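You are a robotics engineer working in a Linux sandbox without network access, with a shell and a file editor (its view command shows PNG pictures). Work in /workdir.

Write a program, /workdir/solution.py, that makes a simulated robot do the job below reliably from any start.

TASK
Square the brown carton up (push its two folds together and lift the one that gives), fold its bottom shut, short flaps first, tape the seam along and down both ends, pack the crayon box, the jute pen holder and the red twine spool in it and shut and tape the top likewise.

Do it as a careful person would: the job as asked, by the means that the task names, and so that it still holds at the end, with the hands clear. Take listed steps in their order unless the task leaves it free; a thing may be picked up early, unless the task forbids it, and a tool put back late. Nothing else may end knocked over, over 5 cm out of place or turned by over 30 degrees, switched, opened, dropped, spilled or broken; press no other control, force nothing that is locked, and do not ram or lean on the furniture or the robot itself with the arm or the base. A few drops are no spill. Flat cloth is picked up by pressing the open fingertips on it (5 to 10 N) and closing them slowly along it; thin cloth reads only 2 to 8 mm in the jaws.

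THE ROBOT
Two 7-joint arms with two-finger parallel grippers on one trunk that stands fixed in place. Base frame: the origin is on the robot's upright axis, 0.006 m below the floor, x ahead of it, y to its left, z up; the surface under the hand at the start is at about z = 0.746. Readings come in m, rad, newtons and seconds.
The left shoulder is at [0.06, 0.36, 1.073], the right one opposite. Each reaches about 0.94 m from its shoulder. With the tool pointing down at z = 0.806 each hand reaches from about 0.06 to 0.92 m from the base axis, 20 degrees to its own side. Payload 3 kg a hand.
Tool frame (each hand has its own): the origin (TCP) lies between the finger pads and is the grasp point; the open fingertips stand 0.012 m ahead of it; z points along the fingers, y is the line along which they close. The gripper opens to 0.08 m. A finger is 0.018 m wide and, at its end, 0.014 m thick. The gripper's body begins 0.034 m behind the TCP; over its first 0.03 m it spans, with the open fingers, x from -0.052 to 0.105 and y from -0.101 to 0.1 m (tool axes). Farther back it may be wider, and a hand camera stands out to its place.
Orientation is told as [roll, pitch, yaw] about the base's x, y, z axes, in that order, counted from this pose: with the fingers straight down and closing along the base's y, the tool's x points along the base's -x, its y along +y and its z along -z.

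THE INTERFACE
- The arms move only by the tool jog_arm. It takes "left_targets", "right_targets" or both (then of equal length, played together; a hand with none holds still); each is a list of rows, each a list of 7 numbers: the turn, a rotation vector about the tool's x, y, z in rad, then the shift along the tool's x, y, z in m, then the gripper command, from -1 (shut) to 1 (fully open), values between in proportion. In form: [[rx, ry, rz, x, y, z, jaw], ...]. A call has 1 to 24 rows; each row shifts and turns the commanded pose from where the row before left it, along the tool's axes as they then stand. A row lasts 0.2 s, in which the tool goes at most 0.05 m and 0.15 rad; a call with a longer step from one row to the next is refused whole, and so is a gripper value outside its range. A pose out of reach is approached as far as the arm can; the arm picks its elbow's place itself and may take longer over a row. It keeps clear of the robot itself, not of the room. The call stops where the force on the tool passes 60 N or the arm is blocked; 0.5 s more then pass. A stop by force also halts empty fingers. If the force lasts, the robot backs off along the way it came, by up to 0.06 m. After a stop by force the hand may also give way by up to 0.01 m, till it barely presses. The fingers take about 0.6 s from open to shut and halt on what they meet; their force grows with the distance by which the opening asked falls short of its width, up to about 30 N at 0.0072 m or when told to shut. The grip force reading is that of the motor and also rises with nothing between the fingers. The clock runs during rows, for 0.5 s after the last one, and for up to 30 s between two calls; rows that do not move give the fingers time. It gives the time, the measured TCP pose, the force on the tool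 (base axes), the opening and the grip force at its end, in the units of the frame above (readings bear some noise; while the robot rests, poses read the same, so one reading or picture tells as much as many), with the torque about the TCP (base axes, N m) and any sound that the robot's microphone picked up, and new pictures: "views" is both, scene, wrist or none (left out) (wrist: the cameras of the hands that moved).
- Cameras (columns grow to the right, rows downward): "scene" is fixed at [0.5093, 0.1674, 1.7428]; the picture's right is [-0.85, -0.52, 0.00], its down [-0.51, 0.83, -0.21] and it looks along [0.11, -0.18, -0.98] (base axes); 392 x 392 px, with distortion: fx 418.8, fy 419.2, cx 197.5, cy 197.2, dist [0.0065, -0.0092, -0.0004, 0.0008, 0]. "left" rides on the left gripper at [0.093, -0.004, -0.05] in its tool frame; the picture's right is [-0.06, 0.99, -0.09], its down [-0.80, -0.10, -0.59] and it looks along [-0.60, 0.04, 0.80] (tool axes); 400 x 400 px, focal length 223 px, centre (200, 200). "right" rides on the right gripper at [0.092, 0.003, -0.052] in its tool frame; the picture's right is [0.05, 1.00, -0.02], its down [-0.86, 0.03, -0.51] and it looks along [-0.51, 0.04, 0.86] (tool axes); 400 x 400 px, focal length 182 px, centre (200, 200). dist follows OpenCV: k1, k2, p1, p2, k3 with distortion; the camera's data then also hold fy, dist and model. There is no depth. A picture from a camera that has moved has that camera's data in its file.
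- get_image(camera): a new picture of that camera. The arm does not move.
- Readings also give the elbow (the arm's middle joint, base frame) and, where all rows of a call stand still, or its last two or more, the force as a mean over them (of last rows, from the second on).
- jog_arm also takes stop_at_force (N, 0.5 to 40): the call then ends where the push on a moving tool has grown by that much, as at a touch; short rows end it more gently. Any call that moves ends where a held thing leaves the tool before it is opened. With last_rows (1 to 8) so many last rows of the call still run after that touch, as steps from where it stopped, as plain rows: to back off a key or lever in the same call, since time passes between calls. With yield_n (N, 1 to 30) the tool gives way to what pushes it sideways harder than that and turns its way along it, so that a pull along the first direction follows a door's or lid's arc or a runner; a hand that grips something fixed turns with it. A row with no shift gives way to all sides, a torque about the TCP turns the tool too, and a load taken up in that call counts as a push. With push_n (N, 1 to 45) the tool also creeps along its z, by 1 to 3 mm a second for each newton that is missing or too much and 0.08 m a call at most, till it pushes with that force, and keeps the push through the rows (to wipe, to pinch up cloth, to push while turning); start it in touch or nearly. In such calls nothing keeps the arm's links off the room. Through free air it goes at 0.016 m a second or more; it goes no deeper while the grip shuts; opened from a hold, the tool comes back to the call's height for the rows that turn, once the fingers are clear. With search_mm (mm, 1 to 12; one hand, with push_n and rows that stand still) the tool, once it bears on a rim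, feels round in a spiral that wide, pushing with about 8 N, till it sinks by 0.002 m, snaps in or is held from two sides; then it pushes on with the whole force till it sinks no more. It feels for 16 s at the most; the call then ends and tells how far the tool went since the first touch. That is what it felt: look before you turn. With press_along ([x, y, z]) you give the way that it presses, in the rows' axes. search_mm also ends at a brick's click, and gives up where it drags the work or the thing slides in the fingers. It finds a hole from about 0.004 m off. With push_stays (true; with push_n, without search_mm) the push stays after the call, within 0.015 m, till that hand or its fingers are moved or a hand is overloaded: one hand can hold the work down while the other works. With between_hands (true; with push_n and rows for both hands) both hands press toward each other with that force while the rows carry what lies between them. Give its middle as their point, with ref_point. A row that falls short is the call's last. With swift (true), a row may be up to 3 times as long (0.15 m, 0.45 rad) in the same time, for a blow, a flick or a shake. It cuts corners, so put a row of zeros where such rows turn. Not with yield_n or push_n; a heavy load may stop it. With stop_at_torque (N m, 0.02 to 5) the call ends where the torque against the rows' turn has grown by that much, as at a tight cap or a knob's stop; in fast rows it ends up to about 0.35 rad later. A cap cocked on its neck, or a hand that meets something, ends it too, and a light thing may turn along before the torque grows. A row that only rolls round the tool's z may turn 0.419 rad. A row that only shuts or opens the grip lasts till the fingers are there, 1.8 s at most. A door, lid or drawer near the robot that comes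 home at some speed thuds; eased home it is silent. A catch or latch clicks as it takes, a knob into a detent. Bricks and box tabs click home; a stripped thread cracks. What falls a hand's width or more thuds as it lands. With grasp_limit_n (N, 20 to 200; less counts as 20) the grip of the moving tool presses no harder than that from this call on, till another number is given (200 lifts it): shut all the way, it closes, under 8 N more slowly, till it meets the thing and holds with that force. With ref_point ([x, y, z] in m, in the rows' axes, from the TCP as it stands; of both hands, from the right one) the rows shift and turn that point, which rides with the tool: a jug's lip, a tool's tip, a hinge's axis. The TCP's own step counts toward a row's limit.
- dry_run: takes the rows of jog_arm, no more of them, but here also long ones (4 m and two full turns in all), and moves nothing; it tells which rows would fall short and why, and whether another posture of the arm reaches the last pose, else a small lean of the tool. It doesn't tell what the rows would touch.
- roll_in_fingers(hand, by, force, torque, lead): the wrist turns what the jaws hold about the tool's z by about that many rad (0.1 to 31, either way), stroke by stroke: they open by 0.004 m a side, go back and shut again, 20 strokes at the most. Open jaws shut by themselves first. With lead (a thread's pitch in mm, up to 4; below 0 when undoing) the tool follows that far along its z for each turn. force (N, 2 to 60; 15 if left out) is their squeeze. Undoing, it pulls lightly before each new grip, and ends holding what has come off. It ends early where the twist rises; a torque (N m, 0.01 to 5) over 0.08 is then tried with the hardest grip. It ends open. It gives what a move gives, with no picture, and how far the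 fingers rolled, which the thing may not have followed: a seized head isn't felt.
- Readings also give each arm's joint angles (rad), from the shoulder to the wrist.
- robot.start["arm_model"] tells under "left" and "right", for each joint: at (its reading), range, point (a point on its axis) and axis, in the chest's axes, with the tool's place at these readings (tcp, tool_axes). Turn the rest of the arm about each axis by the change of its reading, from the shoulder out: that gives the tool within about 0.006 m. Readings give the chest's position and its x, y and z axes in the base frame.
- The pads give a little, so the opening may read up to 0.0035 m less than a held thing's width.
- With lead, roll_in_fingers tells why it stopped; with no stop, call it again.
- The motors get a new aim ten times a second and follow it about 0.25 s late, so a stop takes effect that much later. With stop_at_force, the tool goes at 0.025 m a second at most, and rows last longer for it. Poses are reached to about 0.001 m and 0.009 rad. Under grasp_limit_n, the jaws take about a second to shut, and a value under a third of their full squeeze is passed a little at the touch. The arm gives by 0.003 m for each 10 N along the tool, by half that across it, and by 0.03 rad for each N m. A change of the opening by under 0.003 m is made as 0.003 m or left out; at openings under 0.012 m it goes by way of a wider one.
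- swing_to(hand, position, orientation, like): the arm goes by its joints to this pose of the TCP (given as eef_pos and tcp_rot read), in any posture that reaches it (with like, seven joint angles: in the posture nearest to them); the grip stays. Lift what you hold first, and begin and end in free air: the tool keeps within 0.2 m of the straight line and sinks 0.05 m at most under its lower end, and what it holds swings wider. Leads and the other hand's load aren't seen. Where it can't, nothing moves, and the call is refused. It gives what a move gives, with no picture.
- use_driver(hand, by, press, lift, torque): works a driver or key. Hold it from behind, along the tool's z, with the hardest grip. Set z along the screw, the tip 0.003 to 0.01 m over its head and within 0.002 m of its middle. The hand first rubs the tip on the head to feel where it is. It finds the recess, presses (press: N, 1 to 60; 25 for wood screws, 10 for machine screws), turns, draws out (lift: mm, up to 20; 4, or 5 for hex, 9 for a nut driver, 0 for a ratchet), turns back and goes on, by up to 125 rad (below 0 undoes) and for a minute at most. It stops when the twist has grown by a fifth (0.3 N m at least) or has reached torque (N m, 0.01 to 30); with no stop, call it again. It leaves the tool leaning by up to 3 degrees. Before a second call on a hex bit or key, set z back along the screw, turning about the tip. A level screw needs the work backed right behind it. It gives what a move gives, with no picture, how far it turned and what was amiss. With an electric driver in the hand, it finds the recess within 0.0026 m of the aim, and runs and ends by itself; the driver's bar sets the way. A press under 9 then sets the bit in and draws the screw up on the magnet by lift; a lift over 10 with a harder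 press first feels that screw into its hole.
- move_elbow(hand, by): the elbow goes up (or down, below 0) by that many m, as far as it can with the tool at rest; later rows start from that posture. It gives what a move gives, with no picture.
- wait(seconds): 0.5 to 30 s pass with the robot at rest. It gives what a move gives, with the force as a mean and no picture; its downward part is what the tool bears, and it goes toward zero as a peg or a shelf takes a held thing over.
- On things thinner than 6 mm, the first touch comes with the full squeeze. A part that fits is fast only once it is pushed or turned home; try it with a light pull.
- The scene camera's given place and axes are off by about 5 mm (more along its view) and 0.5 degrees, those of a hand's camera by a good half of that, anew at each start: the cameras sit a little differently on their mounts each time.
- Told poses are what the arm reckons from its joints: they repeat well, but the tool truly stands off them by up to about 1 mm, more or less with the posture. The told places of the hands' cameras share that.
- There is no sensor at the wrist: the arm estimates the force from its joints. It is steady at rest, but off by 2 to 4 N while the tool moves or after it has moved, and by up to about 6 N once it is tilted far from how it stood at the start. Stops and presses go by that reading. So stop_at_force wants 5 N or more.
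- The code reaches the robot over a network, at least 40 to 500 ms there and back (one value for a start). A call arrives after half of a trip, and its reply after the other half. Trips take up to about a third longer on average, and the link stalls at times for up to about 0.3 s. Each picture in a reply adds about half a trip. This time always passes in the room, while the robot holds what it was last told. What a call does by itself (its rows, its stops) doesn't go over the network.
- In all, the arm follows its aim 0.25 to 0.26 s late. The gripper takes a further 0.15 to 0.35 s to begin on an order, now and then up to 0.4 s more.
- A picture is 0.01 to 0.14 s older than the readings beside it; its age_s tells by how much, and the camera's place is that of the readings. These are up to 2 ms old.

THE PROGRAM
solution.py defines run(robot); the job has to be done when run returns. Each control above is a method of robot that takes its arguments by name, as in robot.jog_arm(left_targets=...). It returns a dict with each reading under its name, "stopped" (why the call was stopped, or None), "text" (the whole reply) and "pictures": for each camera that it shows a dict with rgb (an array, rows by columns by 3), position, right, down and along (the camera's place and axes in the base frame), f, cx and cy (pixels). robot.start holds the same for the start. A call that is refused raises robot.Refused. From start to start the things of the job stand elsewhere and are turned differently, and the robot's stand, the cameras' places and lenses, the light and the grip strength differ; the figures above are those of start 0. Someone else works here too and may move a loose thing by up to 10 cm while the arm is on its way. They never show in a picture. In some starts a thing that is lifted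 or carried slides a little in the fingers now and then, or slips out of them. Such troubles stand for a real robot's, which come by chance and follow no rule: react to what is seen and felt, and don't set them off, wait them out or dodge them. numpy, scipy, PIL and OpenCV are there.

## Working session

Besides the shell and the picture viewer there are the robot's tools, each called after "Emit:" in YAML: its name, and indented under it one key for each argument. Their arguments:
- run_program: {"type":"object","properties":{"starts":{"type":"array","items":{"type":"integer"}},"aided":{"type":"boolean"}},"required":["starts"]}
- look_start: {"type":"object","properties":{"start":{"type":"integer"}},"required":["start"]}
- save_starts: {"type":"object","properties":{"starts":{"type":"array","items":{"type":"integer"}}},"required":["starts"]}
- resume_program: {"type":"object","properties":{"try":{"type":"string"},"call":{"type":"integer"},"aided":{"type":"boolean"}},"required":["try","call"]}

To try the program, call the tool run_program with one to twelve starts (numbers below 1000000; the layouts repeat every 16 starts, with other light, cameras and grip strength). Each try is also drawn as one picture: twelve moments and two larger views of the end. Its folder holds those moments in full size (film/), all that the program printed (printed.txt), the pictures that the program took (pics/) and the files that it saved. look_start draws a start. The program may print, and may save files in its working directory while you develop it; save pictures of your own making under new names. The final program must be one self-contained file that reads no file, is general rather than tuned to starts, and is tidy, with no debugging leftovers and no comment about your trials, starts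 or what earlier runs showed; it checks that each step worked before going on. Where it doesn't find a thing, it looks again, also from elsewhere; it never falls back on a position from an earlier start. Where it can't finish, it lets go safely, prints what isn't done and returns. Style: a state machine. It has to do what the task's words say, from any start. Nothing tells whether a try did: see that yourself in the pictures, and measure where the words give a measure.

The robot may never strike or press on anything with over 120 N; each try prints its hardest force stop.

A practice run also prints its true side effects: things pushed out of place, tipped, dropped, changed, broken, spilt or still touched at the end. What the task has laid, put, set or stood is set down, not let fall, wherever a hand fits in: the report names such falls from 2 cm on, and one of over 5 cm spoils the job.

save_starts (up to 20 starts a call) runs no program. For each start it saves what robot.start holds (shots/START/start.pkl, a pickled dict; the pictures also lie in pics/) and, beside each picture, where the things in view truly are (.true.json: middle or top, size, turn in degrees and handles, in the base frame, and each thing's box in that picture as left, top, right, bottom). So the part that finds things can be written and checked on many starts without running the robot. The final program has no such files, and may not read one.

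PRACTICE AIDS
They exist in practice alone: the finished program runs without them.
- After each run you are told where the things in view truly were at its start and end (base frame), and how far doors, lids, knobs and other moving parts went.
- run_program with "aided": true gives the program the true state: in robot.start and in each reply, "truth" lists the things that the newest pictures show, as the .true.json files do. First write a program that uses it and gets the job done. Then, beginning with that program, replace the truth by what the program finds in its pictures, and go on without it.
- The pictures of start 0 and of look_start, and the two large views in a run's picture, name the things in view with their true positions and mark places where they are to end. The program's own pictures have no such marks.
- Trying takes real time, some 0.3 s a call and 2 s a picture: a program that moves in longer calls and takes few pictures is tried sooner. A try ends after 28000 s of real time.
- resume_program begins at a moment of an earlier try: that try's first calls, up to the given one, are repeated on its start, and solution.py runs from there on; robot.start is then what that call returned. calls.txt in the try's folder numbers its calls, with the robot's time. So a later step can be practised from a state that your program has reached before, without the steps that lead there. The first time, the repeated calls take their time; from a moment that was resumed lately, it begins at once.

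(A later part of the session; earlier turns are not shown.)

```bash
cd /workdir && cat src/g_job.py | sed -n 420,600p; cat src/e_hands.py src/dev.py
```

```text
    def roll(self, *stations, step=0.006):
        """Moves the roller through the stations and gives what was heard meanwhile."""
        self.hands.heard = ""
        self.hands.one("right", *(self.roller(*station) for station in stations), step=step)
        return self.hands.heard

    def press_roller(self, end, z, pitch):
        """Edges the roller toward an end wall until the wrist's torque shows that it presses, and gives its x."""
        def torque():
            return -end * self.carton.place.left @ self.hands.state["right_wrist_torque"]

        self.roll((end * 0.132, z, pitch))
        idle, touches = torque(), 0
        for x in end * np.arange(0.128, 0.107, -0.002):
            self.roll((x, z, pitch))
            touches += torque() - idle > 0.25
            if torque() - idle > 0.6 or touches > 3:
                return x
        raise Setback("the roller does not meet the carton")

    def lay_strip(self):
        """Lays tape up the far end, along the seam and down the near end, and cuts it by tipping the blade in."""
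        self.roll((0.14, -LEG, -5), step=0.02)
        x = self.press_roller(1, -LEG, -15)
        self.roll((x, -0.005, -15))
        self.roll((x, 0.004, -12), (x - 0.002, 0.008, -10), (x - 0.007, 0.01, -10), (x - 0.014, 0.007, -10), step=0.003)
        self.roll((0.08, 0.007, 0), (0.045, 0.007, 0))
        self.leave_seam()
        self.roll((-0.095, 0.007, 10), (-0.1, 0.007, 55), step=0.008)
        self.hold_seam(0.06)
        self.roll((-0.108, 0.007, 55), (-0.112, 0.015, 55), (-0.13, 0.015, 60), step=0.003)
        x = self.press_roller(-1, -0.008, 60)
        self.roll((x, -LEG, 60))
        if "snap" not in self.roll((x, -LEG, 48), (x, -LEG, 36)):
            self.roll((x + 0.003, -LEG, 28))
        self.roll((-0.15, -LEG, 36))

    def tape(self):
        hands, gun, place = self.hands, self.room.gun, self.carton.place
        over = Frame(place.at(-0.05, -0.3, 0.33), tool_axes(-Z, -place.ahead), 0)
        hands.one("left", hands.aim["left"].shifted(0.12 * place.left))
        _, grip = self.take(gun)
        hands.one("right", hands.aim["right"].shifted(0.05 * Z), step=0.01)
        hands.one("right", hands.aim["right"].shifted(0.25 * Z), over, self.roller(0.02, 0.08, 0, -0.27),
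                  self.roller(0.14, 0.08, -5))
        self.hold_seam(-0.07)
        try:
            self.lay_strip()
            way_out = self.roller(-0.15, 0, 20, -0.27)
        except Setback as setback:
            if self.lost_hold():
                raise
            print(setback)
            away = 0.03 * unit(hands.aim["right"].world(ROLLER) - place.at(z=self.carton.top - 0.1))
            hands.one("right", hands.aim["right"].shifted(away), step=0.01)
            way_out = hands.aim["right"].shifted(0.06 * Z - 0.27 * place.left)
        hands.one("right", way_out, over)
        self.leave_seam()
        home = self.gun_home if self.carton.upright else gun.place
        hands.one("right", carried(home, grip).shifted(0.28 * Z, 0))
        self.put(carried(home, grip), home)
        return self.check_tape

    def check_tape(self):
        views = self.rest(self.carton.place, 0.25 if self.carton.upright else 0.3, (35, -160))
        if self.see_carton(views, flaps=(90, 90, 90, 90), shut=True).tape_contrast(views).min() < -1:
            raise Setback("the strip is not whole")
        self.taped.add("top" if self.carton.upright else "bottom")
        return None if self.carton.upright else self.tip_on_end

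    # Packing

    def pack(self):
        """The crayon box is laid across the middle and the other two stand on it, clear of the short flaps' swing."""
        hands, room, place = self.hands, self.room, self.carton.place
        if not room.goods:
            return self.raise_long
        thing = room.goods[0]
        hands.one("right", Frame(place.at(-0.1, -0.36, 0.32), hands.aim["right"].axes))
        hand, grip = self.take(thing)
        side = HANDS[hand]
        y, z = 0.004 * side, BOARD
        if thing is not room.box:
            y = np.clip(place.local(room.box.place.point)[1], -0.008, 0.008) + side * (0.031 if thing is room.spool else -0.031)
            z += room.box.sizes[2]
        goal = Place(place.at(0, y, z), place.yaw + side * 90 - bearing(grip.axes[:, 0]))
        pose = carried(goal, grip).shifted(0, 0)
        if thing is room.box:
            edge, tilt = goal.point - side * thing.sizes[0] * place.left, turn(place.ahead, side * 15)
            pose = Frame(edge + tilt @ (pose.point - edge), tilt @ pose.axes, 0)
        high = pose.shifted((0.165 - z) * Z)
        hands.one(hand, hands.aim[hand].shifted(0.17 * Z), high.shifted(side * 0.2 * place.left), high, step=0.03)
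        self.put(pose, goal)
        self.see_thing(thing, hand, 0.04)
        room.loose.remove(thing)
        self.see_carton()
        return self.pack

    # Setbacks

    def lost_hold(self):
        return self.held and self.hands.pose(self.held[0]).gap < self.held[1].width / 2

    def let_go(self):
        """Takes the hands back out of the work, which also sets down what they hold where it was taken."""
        if self.lost_hold():
            self.hands.trail.clear()
        self.hands.retrace()
        self.held = None
        for hand in HANDS:
            pose = self.hands.aim[hand]
            with suppress(Setback):
                self.hands.one(hand, pose.shifted(max(0.98 - pose.point[2], 0) * Z))
        self.hands.trail.clear()

    def recover(self):
        """Looks how things stand and gives the state that goes on from there."""
        if self.room.work is None:
            return self.survey
        if self.carton is None:
            return self.slide
        carton = self.see_carton()
        if carton.stance != "along":
            return {"lying": self.stand_up, "across": self.fold_short, "on end": self.set_upright}[carton.stance]
        if "bottom" in self.taped and not carton.upright:
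            return self.tip_on_end
        if carton.upright and self.room.goods:
            return self.spread if max(carton.flaps[LONG]) > -35 else self.pack
        if min(carton.flaps[LONG]) < -20:
            return self.raise_long
        return self.fold_long if min(carton.flaps[SHORT]) > 75 or min(carton.flaps[LONG]) > 25 else self.turn_across

    def run(self, state=None):
        state = state or self.survey
        for _ in range(70):
            state = state and self.step(state)
        if "top" not in self.taped:
            print("not done")

    def step(self, state):
        try:
            return state()
        except Setback as setback:
            print(f"{state.__name__}: {setback}")
            self.let_go()
            self.setbacks[state.__name__] += 1
            return self.recover if self.setbacks[state.__name__] < 4 else None


def run(robot):
    Job(robot).run()
class Setback(Exception):
    """A step did not go as it should."""


class Hands:
    """Moves the two hands through poses in the base frame and takes their pictures."""

    POSTURE = [0, 0, 0, 2.2, 0, 1.2, -0.5]

    def __init__(self, robot):
        self.robot, self.state = robot, robot.start
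        self.aim = {hand: self.pose(hand) for hand in HANDS}
        self.mount_error = dict.fromkeys(HANDS, np.zeros(3))
        self.heard, self.trail = "", []

    def pose(self, hand):
        axes = Rotation.from_euler("xyz", self.state[hand + "_tcp_rot"]).as_matrix() @ DOWN
        return Frame(self.state[hand + "_eef_pos"], axes, self.state[hand + "_finger_gap"])

    def force(self, hand):
        return np.array(self.state[hand + "_wrist_force"])

    @staticmethod
    def row(start, end):
        spin = Rotation.from_matrix(start.axes.T @ end.axes).as_rotvec()
        jaw = 1 if end.gap is None else np.clip(2 * end.gap / OPEN - 1, -1, 1)
        return [*map(float, spin), *map(float, start.local(end.point)), float(jaw)]

    def steps(self, ways, step, spin):
        """Divides the hands' ways into equally many short steps."""
        poses = {hand: [self.aim[hand]] for hand in ways}
        for i in range(max(map(len, ways.values()))):
            legs = {hand: (poses[hand][-1], way[min(i, len(way) - 1)]) for hand, way in ways.items()}
            rows = {hand: np.array(self.row(*leg)) for hand, leg in legs.items()}
            count = 1 + int(max(max(np.linalg.norm(r[:3]) / spin, np.linalg.norm(r[3:6]) / step) for r in rows.values()))
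            for hand, (start, end) in legs.items():
                poses[hand] += [Frame(start.world(rows[hand][3:6] * k),
                                      start.axes @ Rotation.from_rotvec(rows[hand][:3] * k).as_matrix(),
                                      start.gap if end.gap is None else end.gap)
                                for k in np.arange(1, count + 1) / count]
        return poses

    def move(self, ways, step=0.04, spin=0.14, **options):
        """Runs the hands along their ways. With stop_at_force it tells whether they touched; other stops are setbacks."""
        poses = self.steps(ways, step, spin)
        for first in range(0, max(map(len, poses.values())) - 1, 24):
            part = {hand: poses[hand][first:first + 25] for hand in ways}
            rows = {hand + "_targets": [self.row(a, b) for a, b in zip(way, way[1:])] for hand, way in part.items()}
            self.state = self.robot.jog_arm(**rows, **options)
            lines = self.state["text"].splitlines()
            self.heard += " ".join(line for line in lines if line.startswith("heard"))
            stopped = self.state["stopped"] or next((line for line in lines if "leant on" in line), None)
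            self.aim.update({hand: way[-1] for hand, way in part.items()})
            astray = [hand for hand in ways if stopped or self.fell_short(hand)]
            for hand in HANDS if self.state["stopped"] else astray:
                self.aim[hand] = self.pose(hand).shifted(0, self.aim[hand].gap)
            for hand in astray:
                reached = np.argmin([np.linalg.norm(pose.point - self.aim[hand].point) for pose in part[hand]])
                part[hand] = part[hand][:reached + 1]
            self.trail.append(part)
            if stopped and "as much as was asked" in stopped:
                return True
            if astray:
                raise Setback(stopped or f"the {astray[0]} hand fell short")
        return False

    def retrace(self):
        """Goes back along the way that the hands came since the trail was last cleared."""
        trail, self.trail = self.trail, []
        for part in trail[::-1]:
            with suppress(Setback):
                self.move({hand: way[::-1] for hand, way in part.items()})
        self.trail = []

    def fell_short(self, hand):
        miss = np.array(self.row(self.pose(hand), self.aim[hand]))
        give = 0.007 + 0.0007 * np.linalg.norm(self.force(hand))
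        return np.linalg.norm(miss[3:6]) > give or np.linalg.norm(miss[:3]) > 0.1

    def one(self, hand, *way, **options):
        return self.move({hand: way}, **options)

    def both(self, way_of, **options):
        """Moves both hands along way_of(side), side being 1 for the left hand and -1 for the right."""
        return self.move({hand: way_of(side) for hand, side in HANDS.items()}, **options)

    def grip(self, hand, gap, **options):
        """Opens or shuts the fingers and gives the opening that they reach."""
        self.one(hand, *[self.aim[hand].shifted(0, gap)] * 3, **options)
        return self.pose(hand).gap

    def reaches(self, hand, *way):
        rows = [self.row(a, b) for a, b in zip((self.aim[hand], *way), way)]
        return "fall short" not in self.robot.dry_run(**{hand + "_targets": rows})["text"]

    def relax(self, hand, pose):
        """Brings a hand that is in free air to a pose with the arm in its natural posture."""
        angles = Rotation.from_matrix(pose.axes @ DOWN).as_euler("xyz")
        try:
            self.state = self.robot.swing_to(hand=hand, position=pose.point.tolist(), orientation=angles.tolist(),
                                             like=self.POSTURE)
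        except self.robot.Refused:
            return
        self.aim[hand] = pose.shifted(0, self.aim[hand].gap)
        if self.fell_short(hand):
            self.aim[hand] = self.pose(hand).shifted(0, self.aim[hand].gap)

    def picture(self, camera):
        return self.robot.get_image(camera=camera)["pictures"][camera]

    def view(self, hand):
        return View(self.picture(hand), self.pose(hand), self.mount_error[hand])


def leaning(outward, lean, camera):
    """Fingers down, the wrist leaning toward `outward` by so many degrees."""
    return turn(np.cross(Z, outward), lean) @ tool_axes(-Z, camera)


def touching(axes, gap, point, normal, fingers=(-1, 1)):
    """The pose in which the given fingertips stand over a point and just touch the plane through it."""
    tips = np.array([(x, side * y, TIP) for side in fingers for x in (-0.009, 0.009)
                     for y in (gap / 2, gap / 2 + 0.014)]) @ axes.T
    middle = tips.mean(0)
    return Frame(point - middle + normal * ((middle - tips) @ normal).max(), axes, gap)




# ---------------- DEV ONLY ----------------
import pickle, base64, zlib, traceback, sys, io
np.set_printoptions(precision=3, suppress=True, linewidth=170)
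_log=open('log.txt','w')
def L(*a): _log.write(' '.join(map(str,a))+'\n'); _log.flush()
def print(*a): L('!!',*a)
I=lambda v:','.join(str(int(round(x))) for x in v)
class Spy:
    def __init__(s,r,n): s.r=r; s.n=n; s.start=r.start; s.Refused=r.Refused; s.T={}; s.fresh=set(); s.note(r.start); s.pics=[]; s.job=None; s.state='x'
    def note(s,r):
        t=r.get('truth') or []
        if isinstance(t,dict): t=t['things']
        if t: s.T.update({x['name'].replace('brown carton ',''):x for x in t})
    def __getattr__(s,k):
        f=getattr(s.r,k)
        def g(**a):
            s.n+=1; r=f(**a); s.note(r)
            if k=='dry_run' and 'fall short' in r['text']: L('   dry',r['text'][:170])
            if k=='get_image':
                c=a['camera']; h=s.job.hands; t=None if c=='scene' else (h.pose(c).point,h.pose(c).axes,h.pose(c).gap,h.mount_error[c])
                pickle.dump((s.state,c,r['pictures'][c],t,dict(s.T)),open(f'p{s.n:03d}.pkl','wb'))
            return r
        return g
    def truth(s,new=False):
        o=sorted([''.join(w[0] for w in n.split()[:2]).upper()+f"={t['now']:.0f}" for n,t in s.T.items() if 'now' in t and abs(t['now'])>0.5 and n not in('back wall','right wall')],key=lambda x:x[1]+x[0])
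        old,s.old=s.__dict__.get('old',[]),list(o)
        if new: o=[x for x in o if x not in old and abs(int(x[3:]))>2]
        for n in('brown carton','back wall','red tape gun','crayon box','red twine spool','jute pen holder','carton leaflet'):
            t=s.T.get(n)
            if t:
                x=f"{n.split()[-1]}:{I(1000*np.array(t['centre']))}/{t.get('yaw') or 0:.0f}"+(f"/t{t['tilt']:.0f}" if t.get('tilt') else '')
                v=np.r_[1000*np.array(t['centre']),t.get('yaw') or 0,t.get('tilt') or 0]
                if abs(v-s.__dict__.get('o'+n,0)).max()>(3.5 if new else 1): o.append(x); s.__dict__['o'+n]=v
        return ' '.join(o)
P=lambda p:f'{I(p.point*1000)}/{p.yaw:.1f}'
class _Un(pickle.Unpickler):
    def persistent_load(s,k): return globals()[k]
class _Pk(pickle.Pickler):
    def persistent_id(s,o): return o.__name__ if isinstance(o,type) and globals().get(o.__name__) is o and o.__module__==Job.__module__ else None
def run(robot):
    spy=Spy(robot,RESUME[0] if RESUME else 0)
    mv=Hands.move
    def move(h,ways,*a,**k):
        n=len(h.heard); r=None
        try: r=mv(h,ways,*a,**k); return r
        finally:
            f=sys._getframe(1)
            while f.f_code.co_name in('one','both','grip','through','roll','move'): f=f.f_back
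            o=f'  {spy.n} {f.f_code.co_name}:{f.f_lineno}'
            for c in ways:
                p=h.pose(c); t=ways[c][-1]; o+=f" | {c[0]} {I(p.point*1000)} "+(f"e={I((p.point-t.point)*1000)} r={np.degrees(np.linalg.norm(h.row(p,t)[:3])):.0f} " if np.abs(np.array(h.row(p,t)[:6])*(.1,.1,.1,1,1,1)).max()>0.0025 else '')+f"F={I(h.force(c))} g={p.gap*1000:.0f}"+(f" T={np.array(h.state[c+'_wrist_torque'])@p.axes[:,2]:.2f}" if 0.018<p.gap<0.026 else '')
            L(o,h.heard[n:].replace('heard: ',''),(h.state['stopped'] or '').replace('stopped in ','').replace('the force on the tool ','')[:60],spy.truth(True),*[l for l in h.state['text'].splitlines() if not l.startswith(('t:','left','right','chest','heard','hardest','stop','truth','pic'))][:2])
    Hands.move=move
    def spyon(o,name,fmt):
        f=o[name] if isinstance(o,dict) else getattr(o,name)
        def g(*a,**k): r=f(*a,**k); L('  >',spy.n,name,fmt(r,*a)); return r
        o.__setitem__(name,g) if isinstance(o,dict) else setattr(o,name,g)
    def cf(r,*a):
        c=r[1]; o=f'{r[0]:.2f} {c.stance} {P(c.place)} {c.flaps} skew {c.skew} moved {I(1000*a[0].place.local(c.place.point)[:2])}'
        if 'back wall' in spy.T and 'brown carton' in spy.T: o+=' err '+I(1000*(c.place.point-(np.array(spy.T['brown carton']['centre'])+spy.T['brown carton' if c.stance=='lying' else 'back wall']['centre'])/2)[:2])
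        return o
    spyon(Carton,'fitted',cf)
    spyon(Carton,'tape_contrast',lambda r,*a:I(r*100))
    spyon(Thing,'find',lambda r,*a:f'{a[0].name} {r[0]:.2f} {P(r[1])}')
    spyon(globals(),'polish',lambda r,*a:f'{P(r[0])} {np.round(r[1]*1000,1)}')
    spyon(Job,'see_flat',lambda r,j,*a:P(j.room.flat))
    spyon(Room,'choose_work_place',lambda r,m:f'work {P(m.work)} flat {P(m.flat)} table {P(m.table)} leaflet {P(m.leaflet)}')
    job=Job(spy); first=None
    if RESUME:
        name,d,hd=_Un(io.BytesIO(zlib.decompress(base64.b64decode(RESUME[1])))).load(); job.__dict__.update(d); job.hands.__dict__.update(hd); first=getattr(job,name)
    spy.job=job; st=Job.step
    def step(j,state):
        name=spy.state=state.__name__; L(f"== {spy.n} {name} t={j.hands.state['t']:.0f}",spy.truth())
        f=open(f's{spy.n:03d}_{name}.pkl','wb'); _Pk(f).dump((name,{k:v for k,v in j.__dict__.items() if k!='hands'},{k:v for k,v in j.hands.__dict__.items() if k not in('robot','state')})); f.close()
        if name in STOP and spy.n>(RESUME[0] if RESUME else 0): return None
        return st(j,state)
    Job.step=step
    try: job.run(first)
    except Exception: L('EXC',traceback.format_exc()[-900:])
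    L('== end',spy.n,spy.truth())
```

```bash
cd /workdir && cat src/a_geom.py src/b_vision.py src/c_shapes.py
```

```text
from collections import Counter
from contextlib import suppress
from dataclasses import dataclass, replace
from itertools import cycle

import cv2
import numpy as np
from scipy.optimize import minimize
from scipy.spatial.transform import Rotation

X, Y, Z = np.eye(3)
DOWN = np.diag([-1.0, 1.0, -1.0])
HANDS = {"left": 1, "right": -1}
OPEN, TIP = 0.08, 0.012


def vec(*parts):
    return np.array(parts, float)


def unit(v):
    return v / np.linalg.norm(v)


def sin(degrees):
    return np.sin(np.radians(degrees))


def cos(degrees):
    return np.cos(np.radians(degrees))


def wrap(degrees, period=360):
    return (degrees + period / 2) % period - period / 2


def bearing(v):
    return np.degrees(np.arctan2(v[1], v[0]))


def toward(degrees):
    return vec(cos(degrees), sin(degrees), 0)


def turn(axis, degrees):
    return Rotation.from_rotvec(unit(axis) * np.radians(degrees)).as_matrix()


def tool_axes(z, x):
    """The tool's orientation with the fingers along z and the camera on the side of x."""
    z = unit(z)
    x = unit(x - z * (x @ z))
    return np.column_stack([x, np.cross(z, x), z])


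class Frame:
    """A point with three axes; as a pose of a hand it may also name the opening of the fingers."""

    def __init__(self, point, axes, gap=None):
        self.point, self.axes, self.gap = np.array(point, float), axes, gap

    def world(self, local):
        return self.point + np.asarray(local) @ self.axes.T

    def local(self, world):
        return (np.asarray(world) - self.point) @ self.axes

    def at(self, x=0.0, y=0.0, z=0.0):
        return self.world(vec(x, y, z))

    def shifted(self, shift, gap=None):
        return Frame(self.point + shift, self.axes, self.gap if gap is None else gap)


class Place(Frame):
    """An upright frame, turned by yaw degrees."""

    def __init__(self, point, yaw=0.0):
        self.yaw, self.ahead, self.left = float(yaw), toward(yaw), toward(yaw + 90)
        super().__init__(point, np.column_stack([self.ahead, self.left, Z]))

    def moved(self, x=0.0, y=0.0, z=0.0, yaw=0.0):
        return Place(self.at(x, y, z), self.yaw + yaw)

    def distance(self, other):
        return np.linalg.norm((self.point - other.point)[:2])

    def way_to(self, other, steps=10):
        return [Place(self.point + (other.point - self.point) * k, self.yaw + wrap(other.yaw - self.yaw) * k)
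                for k in np.arange(1, steps + 1) / steps]


class View:
    """One picture with its camera, and the maps that shapes are matched against."""

    def __init__(self, picture, tool=None, mount_error=(0, 0, 0)):
        self.origin = np.float32(picture["position"])
        self.axes = np.float32([picture["right"], picture["down"], picture["along"]])
        self.focal = np.float32([picture["f"], picture.get("fy") or picture["f"]])
        self.centre = np.float32([picture["cx"], picture["cy"]]) - 0.5
        self.dist = picture.get("dist")
        self.rgb = rgb = cv2.GaussianBlur(np.float32(picture["rgb"]), (0, 0), 0.8)
        gx, gy = (cv2.Scharr(np.log(rgb + 20), -1, *order) / 32 for order in ((1, 0), (0, 1)))
        slope = np.sqrt((gx * gx + gy * gy).sum(2)) + 1e-6
        busy = slope / (slope + 0.08)
        redness = (rgb[..., 0] - rgb[..., 1]) / (rgb[..., 0] + rgb[..., 1] + 10)
        maps = np.dstack([(gy * gy - gx * gx).sum(2) / slope ** 2 * busy, -2 * (gx * gy).sum(2) / slope ** 2 * busy,
                          np.clip((redness - 0.3) / 0.12, 0, 1), busy])
        self.free = np.ones(slope.shape, np.float32)
        if tool is not None:
            self.origin += tool.axes @ mount_error
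            self.hide_hand(tool)
        self.maps = {0: maps * self.free[..., None]}

    def hide_hand(self, tool):
        parts = [[(x, side * (tool.gap / 2 + y), z) for x in (-0.011, 0.011)
                  for y, z in ((-0.002, 0.013), (0.016, 0.013), (0.028, -0.04), (0.002, -0.04))] for side in (-1, 1)]
        parts.append([(0.022, y, z) for y in (-0.1, 0.1) for z in (-0.033, -0.08)])
        for corners in parts:
            cv2.fillConvexPoly(self.free, cv2.convexHull(np.int32(self.pixels(tool.world(corners)))), 0)

    def pixels(self, points):
        local = (np.float32(points) - self.origin) @ self.axes.T
        depth = np.maximum(local[..., 2], 0.01)
        x, y = local[..., 0] / depth, local[..., 1] / depth
        if self.dist is not None:
            k1, k2, p1, p2, k3 = np.float32(self.dist)
            r = np.minimum(x * x + y * y, 1)
            gain = 1 + r * (k1 + r * (k2 + r * k3))
            x, y = x * gain + 2 * p1 * x * y + p2 * (r + 2 * x * x), y * gain + p1 * (r + 2 * y * y) + 2 * p2 * x * y
        return np.stack([x, y], -1) * self.focal + self.centre

    @staticmethod
    def sample(image, pixels):
        rows = np.clip(pixels, -9, 9999).reshape(-1, pixels.shape[-2], 2)
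        return cv2.remap(image, rows, None, cv2.INTER_LINEAR).reshape(pixels.shape[:-1] + image.shape[2:])

    def blurred(self, blur):
        if blur not in self.maps:
            gain = np.hypot(1, blur / 1.5)
            self.maps[blur] = cv2.GaussianBlur(self.maps[0], (0, 0), blur) * np.float32([gain, gain, 1, 1])
        return self.maps[blur]

    def response(self, points, lines, tints, blur=0):
        """For each probe: how well the picture bears it out, and whether it is in view."""
        pixels = self.pixels(points)
        step = self.pixels(points + 0.002 * lines) - pixels
        dx, dy = step[..., 0], step[..., 1]
        seen = self.sample(self.blurred(blur), pixels)
        edge = (seen[..., 0] * (dx * dx - dy * dy) + seen[..., 1] * 2 * dx * dy) / (dx * dx + dy * dy + 1e-3)
        return edge + (seen[..., 2:] * tints).sum(-1), self.sample(self.free, pixels)


# A shape is an array of probes: a point, the direction of an edge there, and weights for redness and for texture.

def edges(corners, spacing, closed=False):
    corners = np.array(corners, float)
    probes = []
    for a, b in zip(corners, np.roll(corners, -1, 0) if closed else corners[1:]):
        count = max(1, round(np.linalg.norm(b - a) / spacing))
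        part = np.zeros((count, 8))
        part[:, :3] = a + (b - a) * (np.arange(count)[:, None] + 0.5) / count
        part[:, 3:6] = unit(b - a)
        probes.append(part)
    return np.vstack(probes)


def circle(centre, radius, count):
    angles = np.arange(count) * 360 / count
    probes = np.zeros((count, 8))
    probes[:, :3] = centre
    probes[:, :2] += radius * np.column_stack([cos(angles), sin(angles)])
    probes[:, 3:5] = np.column_stack([-sin(angles), cos(angles)])
    return probes


def oblong(x0, x1, y0, y1, z, spacing):
    return edges([(x0, y0, z), (x1, y0, z), (x1, y1, z), (x0, y1, z)], spacing, closed=True)


def tinted(probes, red=0.0, busy=0.0):
    probes[:, 3:] = (0, 0, 0, red, busy)
    return probes


def match(views, shape, place, blur=0, shifts=np.zeros((1, 3))):
    """The mean response to a shape (or a list of them, one a view) at a place, for each of the shifts."""
    total = weight = 0
    for view, probes in zip(views, shape if isinstance(shape, list) else [shape] * len(views)):
        if len(probes):
            points = np.float32(place.world(probes[:, :3]) + shifts[:, None])
            borne, seen = view.response(points, np.float32(probes[:, 3:6] @ place.axes.T), probes[:, 6:], blur)
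            total, weight = total + borne.sum(-1), weight + 0.75 * seen.sum(-1) + 0.25 * len(probes)
    return np.zeros(len(shifts)) + total / (weight + 1)


def square_grid(half_x, half_y, step):
    xs, ys = (np.arange(-round(half / step), round(half / step) + 1) * step for half in (half_x, half_y))
    return np.array([(x, y, 0) for x in xs for y in ys])


def scan(views, shape, around, shifts, yaws, blur, count=1):
    """The best few places, well apart, among the given shifts and turns of a place."""
    shifts = shifts @ around.axes.T
    scores = np.array([match(views, shape, around.moved(yaw=yaw), blur, shifts) for yaw in yaws])
    found = []
    for _ in range(count):
        i, j = np.unravel_index(scores.argmax(), scores.shape)
        found.append((scores[i, j], Place(around.point + shifts[j], around.yaw + yaws[i])))
        scores[max(0, i - 1):i + 2, np.linalg.norm(shifts - shifts[j], axis=1) < 0.025] = -9
    return found


def search(views, shape, around, shifts, step, yaw_span=0, yaw_step=1, seeds=12):
    """Coarse-to-fine search; gives (score, place) pairs, the best first."""
    pixel = np.mean([np.linalg.norm(view.origin - around.point) / view.focal[0] for view in views])
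    blur = lambda size: round(0.5 * size / pixel)
    yaws = np.arange(-round(yaw_span / yaw_step), round(yaw_span / yaw_step) + 1) * yaw_step
    found = scan(views, shape, around, shifts, yaws, blur(step), seeds)
    while step > 0.0008:
        step, yaw_step = step / 2, yaw_step / 2
        yaws = np.arange(-2, 3) * yaw_step if yaw_span else [0]
        found = [scan(views, shape, place, square_grid(2 * step, 2 * step, step), yaws, blur(step))[0]
                 for _, place in found]
        found = sorted(found, key=lambda pair: -pair[0])[:max(3, len(found) * 2 // 3)]
    return found


def polish(views, build, place, sizes, slack):
    """Refines a place together with the sizes that `build` takes, each within about its slack."""
    steps = np.r_[0.002, 0.002, 2, slack]

    def cost(change):
        x, y, yaw, *grown = change * steps
        return 0.01 * change[3:] @ change[3:] - match(views, build(*np.add(sizes, grown)), place.moved(x, y, yaw=yaw))[0]

    fits = [minimize(cost, np.zeros(len(steps)), method="Nelder-Mead", options=dict(
        initial_simplex=np.eye(len(steps) + 1, len(steps), -1) * reach, xatol=0.05, fatol=0.001)) for reach in (1, -1)]
    x, y, yaw, *grown = min(fits, key=lambda fit: fit.fun).x * steps
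    return place.moved(x, y, yaw=yaw), np.add(sizes, grown)


TABLE_HALF, TABLE_DEPTH = 0.615, 0.79
TABLE = edges([(0.6, -TABLE_HALF, 0), (0, -TABLE_HALF, 0), (0, TABLE_HALF, 0), (0.6, TABLE_HALF, 0)], 0.03)

LEAFLET_HALF, LEAFLET_LEAN, LEAFLET_DEPTH, LEAFLET_TOP = 0.21, 0.152, 0.193, 0.265
LEAFLET = np.vstack([
    edges([(0, -LEAFLET_HALF, 0.002), (0, LEAFLET_HALF, 0.002)], 0.02),
    edges([(0, LEAFLET_HALF, 0.002), (LEAFLET_LEAN, LEAFLET_HALF, LEAFLET_TOP),
           (LEAFLET_LEAN, -LEAFLET_HALF, LEAFLET_TOP), (0, -LEAFLET_HALF, 0.002)], 0.03),
    tinted(edges([(0.035, -0.19, 0.06), (0.035, 0.19, 0.06)], 0.03), busy=1)])

# The flat carton about its middle: the folds lie at either end of y, the slots between the flaps nearer the left one.
FLAT_HALF, FLAT_DEPTH = 0.185, 0.13
FLAT = np.vstack([
    edges([(-0.128, 0.186, 0.004), (-FLAT_DEPTH, 0.036, 0.009), (-FLAT_DEPTH, -0.184, 0.01),
           (FLAT_DEPTH, -0.184, 0.01), (FLAT_DEPTH, 0.036, 0.009), (0.128, 0.186, 0.004)], 0.02, closed=True),
    *(edges([(side * 0.06, 0.036, 0.009), (side * 0.12, 0.036, 0.009)], 0.012) for side in (-1, 1))])

# The tape gun about the point where it is gripped, x toward the roller, the roll on the side of y.
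GUN_HUB, GUN_ROLLER = vec(0.077, 0.026, 0.054), vec(0.184, -0.036, 0.054)
GUN = np.vstack([
    circle(GUN_HUB, 0.037, 18), circle(GUN_HUB, 0.053, 12), circle(GUN_ROLLER, 0.01, 4),
    edges([(0.02, 0.011, 0.036), (-0.109, 0.011, 0.036), (-0.109, -0.011, 0.036), (0.02, -0.011, 0.036)], 0.015),
    tinted(circle(GUN_HUB, 0.025, 8), red=1), tinted(edges([(-0.1, 0, 0.036), (0.015, 0, 0.036)], 0.012), red=1),
    tinted(edges([(-0.01, 0.04, 0.03), (-0.13, 0.04, 0.03), (-0.13, -0.04, 0.03), (0.02, -0.04, 0.03)], 0.04), red=-1)])


def spool_shape(radius=0.0245, height=0.043):
    top = vec(0, 0, height)
    return np.vstack([
        circle(top * 0.9, radius, 16), circle(top * 0.1, radius, 8), circle(top, 0.008, 12),
        tinted(circle(top, 0.017, 6), red=1), tinted(circle(top * 0.15, 0.016, 8), red=1),
        tinted(circle(top, 0.003, 6), red=-1), tinted(circle(top, 0.045, 8), red=-1)])


def holder_shape(radius=0.028, height=0.071):
    top = vec(0, 0, height)
    return np.vstack([
        circle(top, radius - 0.001, 12), circle(top, radius - 0.004, 16), circle(top * 0.03, radius, 8),
        tinted(circle(top, 0.014, 8), red=1), tinted(circle(top, 0.003, 6), red=1),
        tinted(circle(top * 0.05, 0.02, 6), red=-1), tinted(circle(top, radius + 0.007, 8), red=-1)])


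def box_shape(half_length=0.05, half_width=0.025, height=0.024):
    def outline(margin, z, spacing):
        return oblong(-half_length - margin, half_length + margin, -half_width - margin, half_width + margin, z, spacing)

    return np.vstack([outline(0, height, 0.008), outline(0, 0, 0.025),
                      tinted(outline(-0.015, height, 0.012), red=-0.5, busy=1),
                      tinted(outline(0.025, height / 2, 0.03), busy=-1)])


PADS = np.vstack([edges([(0.0082, side * 0.042, 0.0105), (0.0082, side * 0.0495, 0.0105), (0.0082, side * 0.0495, -0.004),
                         (-0.0105, side * 0.0495, -0.004), (-0.0105, side * 0.043, -0.004)], 0.0015) for side in (-1, 1)])


def mount_error(shots):
    """How far a hand's camera sits off its told place (tool axes), from (view, tool) pairs of the open fingertips."""
    view, tool = shots[0]
    sight = tool_axes(tool.local(view.origin), Y)
    best = np.zeros(3)
    for step, count, blur in ((0.001, 9, 1), (0.0002, 5, 0)):
        line = np.arange(-count, count + 1) * step
        shifts = best + np.stack(np.meshgrid(line, line, 2 * line), -1).reshape(-1, 3) @ sight.T
        best = shifts[sum(match([view], PADS, tool, blur, shifts @ tool.axes.T) for view, tool in shots).argmax()]
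    return -best
```

```bash
cd /workdir && cat src/d_carton.py src/f_room.py; cat build.py sm.sh lg.sh
```

```text
HALF_LENGTH, HALF_WIDTH, FLAP, BOARD = 0.112, 0.077, 0.076, 0.0035
SHORT_HINGE, LONG_HINGE = 0.049, 0.053
WALLS = [(X, HALF_LENGTH, HALF_WIDTH, SHORT_HINGE), (-X, HALF_LENGTH, HALF_WIDTH, SHORT_HINGE),
         (Y, HALF_WIDTH, HALF_LENGTH, LONG_HINGE), (-Y, HALF_WIDTH, HALF_LENGTH, LONG_HINGE)]
SHORT, LONG = slice(0, 2), slice(2, 4)

# How the carton may stand: the way of its seam, and the way that the end which is being worked on faces.
STANCES = {"lying": (Y, -X), "across": (Y, Z), "along": (X, Z), "on end": (-Z, X)}


@dataclass
class Carton:
    """The opened carton. Flap angles are in degrees, 0 straight and 90 shut, in the order of WALLS."""

    place: Place
    stance: str
    flaps: tuple = (0, 0, 0, 0)
    upright: bool = False
    skew: float = 0.0
    shut: bool = False

    @property
    def middle(self):
        if self.stance in ("lying", "on end"):
            return BOARD / 2 + (HALF_WIDTH if self.stance == "lying" else HALF_LENGTH)
        return LONG_HINGE + (BOARD / 2 if self.upright else FLAP)

    @property
    def top(self):
        return self.middle + LONG_HINGE + BOARD / 2

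    def panels(self):
        """The corners of the four flaps and then of the four walls, in the frame of the place."""
        flaps, walls = [], []
        for (normal, reach, half, hinge), angle in zip(WALLS, self.flaps):
            side, crease = np.cross(Z, normal), normal * (reach + 0.001) + Z * hinge
            tip = crease + FLAP * (Z * cos(angle) - normal * sin(angle))
            foot = crease - Z * (hinge + LONG_HINGE + (0 if self.upright else FLAP))
            for group, end, span in ((flaps, tip, side * (half - 0.002)), (walls, foot, side * (half + 0.001))):
                group.append([crease - span, end - span, end + span, crease + span])
        seam, end = STANCES[self.stance]
        corners = np.array(flaps + walls) @ tool_axes(end, seam).T + Z * self.middle
        across = np.cross(end, seam)
        return corners + (corners @ across)[..., None] * (across * (cos(self.skew) - 1) + seam * sin(self.skew))

    def shape(self, views, only=range(8), spacing=0.015):
        """For each view, the edges that it can see."""
        panels = self.panels()
        probes = np.vstack([edges(panels[i], spacing, closed=i >= 4 and abs(self.flaps[i - 4]) > 25) for i in only])
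        base, u, v = panels[:, 0], panels[:, 1] - panels[:, 0], panels[:, 3] - panels[:, 0]
        inverse = np.linalg.inv(np.stack([u, v, np.cross(u, v)], 1))
        start = (probes[None, :, :3] - base[:, None]) @ inverse
        shapes = []
        for view in views:
            rays = self.place.local(view.origin) - probes[:, :3]
            rays = (rays / np.linalg.norm(rays, axis=1, keepdims=True)) @ inverse
            length = -start[..., 2:] / (rays[..., 2:] + 1e-9)
            inside = (np.abs((start + rays * length)[..., :2] - 0.5) < 0.52).all(-1)
            shapes.append(probes[~(inside & (length[..., 0] > 0.008)).any(0)])
        return shapes

    def tape_contrast(self, views):
        """How much more orange the seam's line is than the board beside it, from down one end to down the other."""
        line = [(vec(x, 0, self.top), Z) for x in np.linspace(-0.1, 0.1, 11)]
        line += [(vec(end * (HALF_LENGTH + 0.002), 0, self.top - down), end * X) for end in (-1, 1) for down in (0.018, 0.032)]
        across = np.outer((-0.007, 0.007, -0.055, 0.055), Y)
        contrast = np.zeros((len(line), len(views)))
        for i, (point, normal) in enumerate(line):
            for j, view in enumerate(views):
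                if unit(self.place.local(view.origin) - point) @ normal > 0.2:
                    red, _, blue = view.sample(view.rgb, view.pixels(self.place.world(point + across))).T
                    orange = (red - blue) / (red + blue + 10)
                    contrast[i, j] = orange[:2].min() - orange[2:].mean()
        return contrast.max(1)

    def with_flap(self, index, angle):
        return replace(self, flaps=tuple(angle if i == index else old for i, old in enumerate(self.flaps)))

    def fitted(self, views):
        """The carton in this stance as the views show it, and how well they do."""
        near = square_grid(0.12, 0.12, 0.012)
        carton = replace(self, place=search(views, self.shape(views), self.place, near, 0.012, 42, 6)[0][1])
        for _ in range(2):
            if carton.stance == "lying":
                carton = max((replace(carton, skew=skew) for skew in range(-20, 76, 2)),
                             key=lambda c: match(views, c.shape(views), c.place, 1)[0])
            elif carton.stance != "on end":
                for i in () if carton.shut else (2, 3, 0, 1):
                    carton = max((carton.with_flap(i, angle) for angle in range(-99, 121, 3)),
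                                 key=lambda c: match(views, c.shape(views, [i], 0.008), c.place, 1)[0]
                                 + 0.08 * (abs(c.flaps[i] - self.flaps[i]) < 25))
                carton = max((replace(carton, skew=skew, place=carton.place.moved(yaw=yaw))
                              for skew in range(-8, 9) for yaw in np.arange(-3, 3.1, 0.75)),
                             key=lambda c: match(views, c.shape(views), c.place)[0])
            score, place = search(views, carton.shape(views), carton.place, square_grid(0.02, 0.02, 0.004),
                                  0.004, 6, 2, seeds=3)[0]
            carton = replace(carton, place=place)
        return score, carton


class Thing:
    """Something that is picked up. Its discs (x, y, radius, height) cover it; grips are hand poses in its frame."""

    sizes = slack = ()
    period, squeeze, sure, hands = 0, 20, 0.36, ("left", "right")

    def __init__(self):
        self.place = None

    def find(self, views, around, shifts, step):
        return search(views, self.shape(*self.sizes), around, shifts, step, self.period / 2, 15)[0]

    def cover(self, place=None):
        discs = np.array(self.discs(), float)
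        discs[:, :2] = (place or self.place).world(discs[:, :3] * (1, 1, 0))[:, :2]
        return discs


class Gun(Thing):
    name, period, squeeze, sure, hands, width = "tape gun", 360, 200, 0.45, ("right",), 0.022

    def shape(self):
        return GUN

    def discs(self):
        return [(*GUN_HUB[:2], 0.056, 0.06), (0.145, -0.012, 0.035, 0.056), (*GUN_ROLLER[:2], 0.02, 0.056),
                *((x, 0, 0.016, 0.042) for x in (-0.095, -0.06, -0.025, 0.01))]

    def grips(self):
        return [Frame((0, 0, 0.029), tool_axes(-Z, -X), 0.06)]


class CrayonBox(Thing):
    name, period, sure = "crayon box", 180, 0.24
    sizes, slack, shape = (0.05, 0.025, 0.024), (0.004, 0.002, 0.002), staticmethod(box_shape)
    width = property(lambda self: 2 * self.sizes[1])

    def discs(self):
        return [(x, 0, 0.033, self.sizes[2]) for x in (-0.028, 0.028)]

    def grips(self):
        """Near either end and leaning back over the box, as the hand has to lean to get down into the carton."""
        return [Frame((end * 0.033, 0, self.sizes[2]), leaning(-end * X, 10, end * X), self.width + 0.022)
                for end in (1, -1)]


class Round(Thing):
    width = property(lambda self: 2 * self.sizes[0])

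    def discs(self):
        return [(0, 0, *self.sizes)]

    def grips(self):
        return [Frame((0, 0, self.sizes[1] - 0.01), leaning(-toward(yaw), self.lean, toward(yaw)),
                      min(self.width + 0.022, OPEN)) for yaw in range(0, 360, 15)]


class Spool(Round):
    name, lean, sure = "twine spool", 26, 0.4
    sizes, slack, shape = (0.0245, 0.043), (0.0015, 0.0015), staticmethod(spool_shape)


class Holder(Round):
    name, lean, sure = "pen holder", -5, 0.33
    sizes, slack, shape = (0.028, 0.071), (0.003, 0.005), staticmethod(holder_shape)


def carried(place, grip):
    return Frame(place.world(grip.point), place.axes @ grip.axes, grip.gap)


def hand_balls(pose):
    """Balls that cover a hand: their middles in the base frame, and their radii."""
    balls = [(0, y, z, 0.024) for y in np.linspace(-0.08, 0.08, 7) for z in (-0.056, -0.09)]
    balls += [(0, side * (pose.gap / 2 + y), z, 0.01) for side in (-1, 1) for y, z in ((0.006, 0.003), (0.017, -0.024))]
    balls += [(0.09, 0, -0.063, 0.022), (-0.04, 0, -0.06, 0.02), (0, 0, -0.15, 0.05), (0, 0, -0.22, 0.055)]
    balls = np.array(balls)
    return pose.world(balls[:, :3]), balls[:, 3]


def beyond(place, points, low, high):
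    """The distance of points from a box (or, with two bounds each, an oblong) that is given in a frame."""
    local = place.local(points)[..., :len(low)]
    return np.linalg.norm(np.maximum(np.maximum(low - local, local - high), 0), axis=-1)


class Room:
    """Where everything stands, and where there is room."""

    SHOULDERS = {"left": vec(0.06, 0.36, 1.073), "right": vec(0.06, -0.36, 1.073)}

    def __init__(self):
        self.table = self.leaflet = self.flat = self.work = None
        self.gun, self.box, self.spool, self.holder = Gun(), CrayonBox(), Spool(), Holder()
        self.loose = [self.gun, self.spool, self.holder, self.box]

    @property
    def goods(self):
        """What is still to be packed, in order."""
        return [thing for thing in (self.box, self.spool, self.holder) if thing in self.loose]

    def set_height(self, z):
        for place in (self.table, self.leaflet, self.flat, *(thing.place for thing in self.loose)):
            place.point[2] = z

    def from_leaflet(self, points):
        x, y, z = np.moveaxis(self.leaflet.local(points), -1, 0)
        face = (z * LEAFLET_LEAN - x * LEAFLET_TOP) / np.hypot(LEAFLET_LEAN, LEAFLET_TOP)
        return np.max([face, np.abs(y) - LEAFLET_HALF, x - LEAFLET_DEPTH, z - LEAFLET_TOP], 0)

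    def from_rim(self, points):
        x, y, _ = np.moveaxis(self.table.local(points), -1, 0)
        return np.minimum(x, TABLE_HALF - np.abs(y))

    def from_thing(self, thing, points):
        discs = thing.cover()
        aside = np.linalg.norm(points[..., None, :2] - discs[:, :2], axis=-1) - discs[:, 2]
        return np.maximum(aside, points[..., None, 2] - self.table.point[2] - discs[:, 3]).min(-1)

    def clearance(self, points, but=None):
        wall = TABLE_HALF - self.table.local(points)[..., 1]
        things = [self.from_thing(thing, points) for thing in self.loose if thing is not but and thing.place]
        return np.min([self.from_leaflet(points), wall, *things], 0)

    def from_flat(self, points, place=None):
        return beyond(place or self.flat, points, vec(-FLAT_DEPTH, -FLAT_HALF), vec(FLAT_DEPTH, FLAT_HALF))

    def from_work(self, points, tall):
        """The distance from where carton and hands pass low over the table."""
        wrists = 0.4 if tall else 0.3
        return np.min([beyond(self.work, points, vec(-0.14, -0.24), vec(0.14, 0.21)),
                       beyond(self.work, points, vec(-0.05, -0.31), vec(0.08, wrists)),
                       *(self.from_flat(points, place) for place in [self.flat, *self.flat.way_to(self.squaring)])], 0)

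    @property
    def squaring(self):
        return self.work.moved(y=-0.035)

    def stretch(self, hand, points):
        return np.linalg.norm(points - self.SHOULDERS[hand], axis=-1)

    def choose_work_place(self):
        """The place and heading for the standing carton that leaves the arms and the tape gun most room."""
        spots = vec(0.57, -0.1, self.table.point[2]) + square_grid(0.2, 0.45, 0.005)
        choices = []
        for heading in range(-45, 21, 5):
            def at(*offset):
                return spots + turn(Z, heading) @ offset

            wants = [(self.from_rim(spots), 0.125), (self.from_rim(at(0, 0.15, 0)), 0.03),
                     (self.from_leaflet(at(0.28, 0, 0.15)), 0.02), (self.from_leaflet(at(0.13, 0.15, 0)), 0.02),
                     (self.from_leaflet(at(0.13, -0.22, 0)), 0.02), (self.from_leaflet(at(0.13, -0.03, 0)), 0.02),
                     (self.from_thing(self.gun, spots), 0.17), (np.linalg.norm(spots - self.gun.place.point, axis=1), 0.24),
                     (0.73, self.stretch("right", at(0.2, -0.21, 0.31))), (self.stretch("right", at(-0.28, -0.21, 0.2)), 0.3),
                     (0.72, self.stretch("left", at(0.06, 0, 0.45))), (np.linalg.norm(at(-0.37, 0, 0)[:, :2], axis=1), 0.17)]
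            cost = sum(np.maximum(need - have, 0) ** 2 for have, need in wants)
            cost += 0.02 * (np.sum((spots[:, :2] - (0.58, 0)) ** 2, 1) + (0.004 * heading) ** 2)
            choices.append((cost.min(), heading, spots[cost.argmin()]))
        _, heading, spot = min(choices)
        self.work = Place(spot, heading)

    def in_the_way(self, thing):
        discs = thing.cover()
        points = np.column_stack([discs[:, :2], np.full(len(discs), self.table.point[2])])
        return (self.from_work(points, thing is self.holder) - discs[:, 2]).min() < 0

    def parking(self, thing, hand):
        """The nearest place for a thing that is off the work and leaves room to take it again."""
        spots = self.table.at(0.25) + square_grid(0.25, TABLE_HALF, 0.015) @ self.table.axes.T
        discs = np.array(thing.discs())
        yaws = {self.gun: range(-60, 61, 10), self.box: range(45, 181, 15)}.get(thing, [thing.place.yaw])
        choices = []
        for yaw in yaws:
            points = spots[:, None] + (discs[:, :3] * (1, 1, 0)) @ turn(Z, yaw).T
            wants = [(self.from_work(points, thing is self.holder), 0.015, 3), (self.from_rim(points), 0.02, 3),
                     (self.clearance(points, thing), 0.035, 3), (self.clearance(points, thing), 0.08, 0.1)]
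            cost = sum(weight * np.maximum(need - (have - discs[:, 2]).min(1), 0) for have, need, weight in wants)
            cost += np.maximum(self.stretch(hand, spots + 0.33 * Z) - 0.7, 0) + 0.00002 * abs(wrap(yaw - thing.place.yaw))
            cost += 0.02 * np.linalg.norm(spots - thing.place.point, axis=1)
            choices.append((cost.min(), yaw, spots[cost.argmin()]))
        _, yaw, spot = min(choices)
        return Place(spot, thing.place.yaw + wrap(yaw - thing.place.yaw, thing.period or 360))


"""build.py final | build.py [stop=a,b] [from=runs/X/sNNN_state.pkl]"""
import sys,glob,base64,zlib,os
o=dict(a.split('=') if '=' in a else (a,1) for a in sys.argv[1:])
s=''.join(open(f).read() for f in sorted(glob.glob('/workdir/src/?_*.py')))
if 'final' not in o:
    r=None
    if 'from' in o: f=glob.glob(o['from'])[0]; r=(int(os.path.basename(f)[1:4]),base64.b64encode(zlib.compress(open(f,'rb').read())).decode()); print(f)
    s+=open('/workdir/src/dev.py').read()+f"RESUME={r!r}\nSTOP={str(o.get('stop','')).split(',')!r}\n"
if 'x' in o: s+=open(o['x']).read()
open('/workdir/solution.py','w').write(s); compile(s,'solution.py','exec')
# sm.sh N : summary of last N runs
for d in $(ls -d /workdir/runs/*|sort -V|tail -$1); do echo "# $(basename $d): $(grep '^== [0-9]' $d/log.txt | awk '{printf "%s%s ",$2,substr($3,1,6)}')"; grep -A0 -E '^(!!|EXC|[A-Za-z]*Error)' $d/log.txt | grep -v '^--' | cut -c1-170; done
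# lg.sh RUN from to : log lines by call number
awk -v a=$2 -v b=$3 '{n=($1=="=="||$1==">")?$2:$1; if(n+0>0)c=n+0; if(c>=a&&c<=b)print}' /workdir/runs/$1*/log.txt | grep -v ' rest:.*g=80 *$' | sed 's/stops so far.*//; s/  */ /g; s/:[0-9]* |/ |/' | cut -c1-${4:-200}
```

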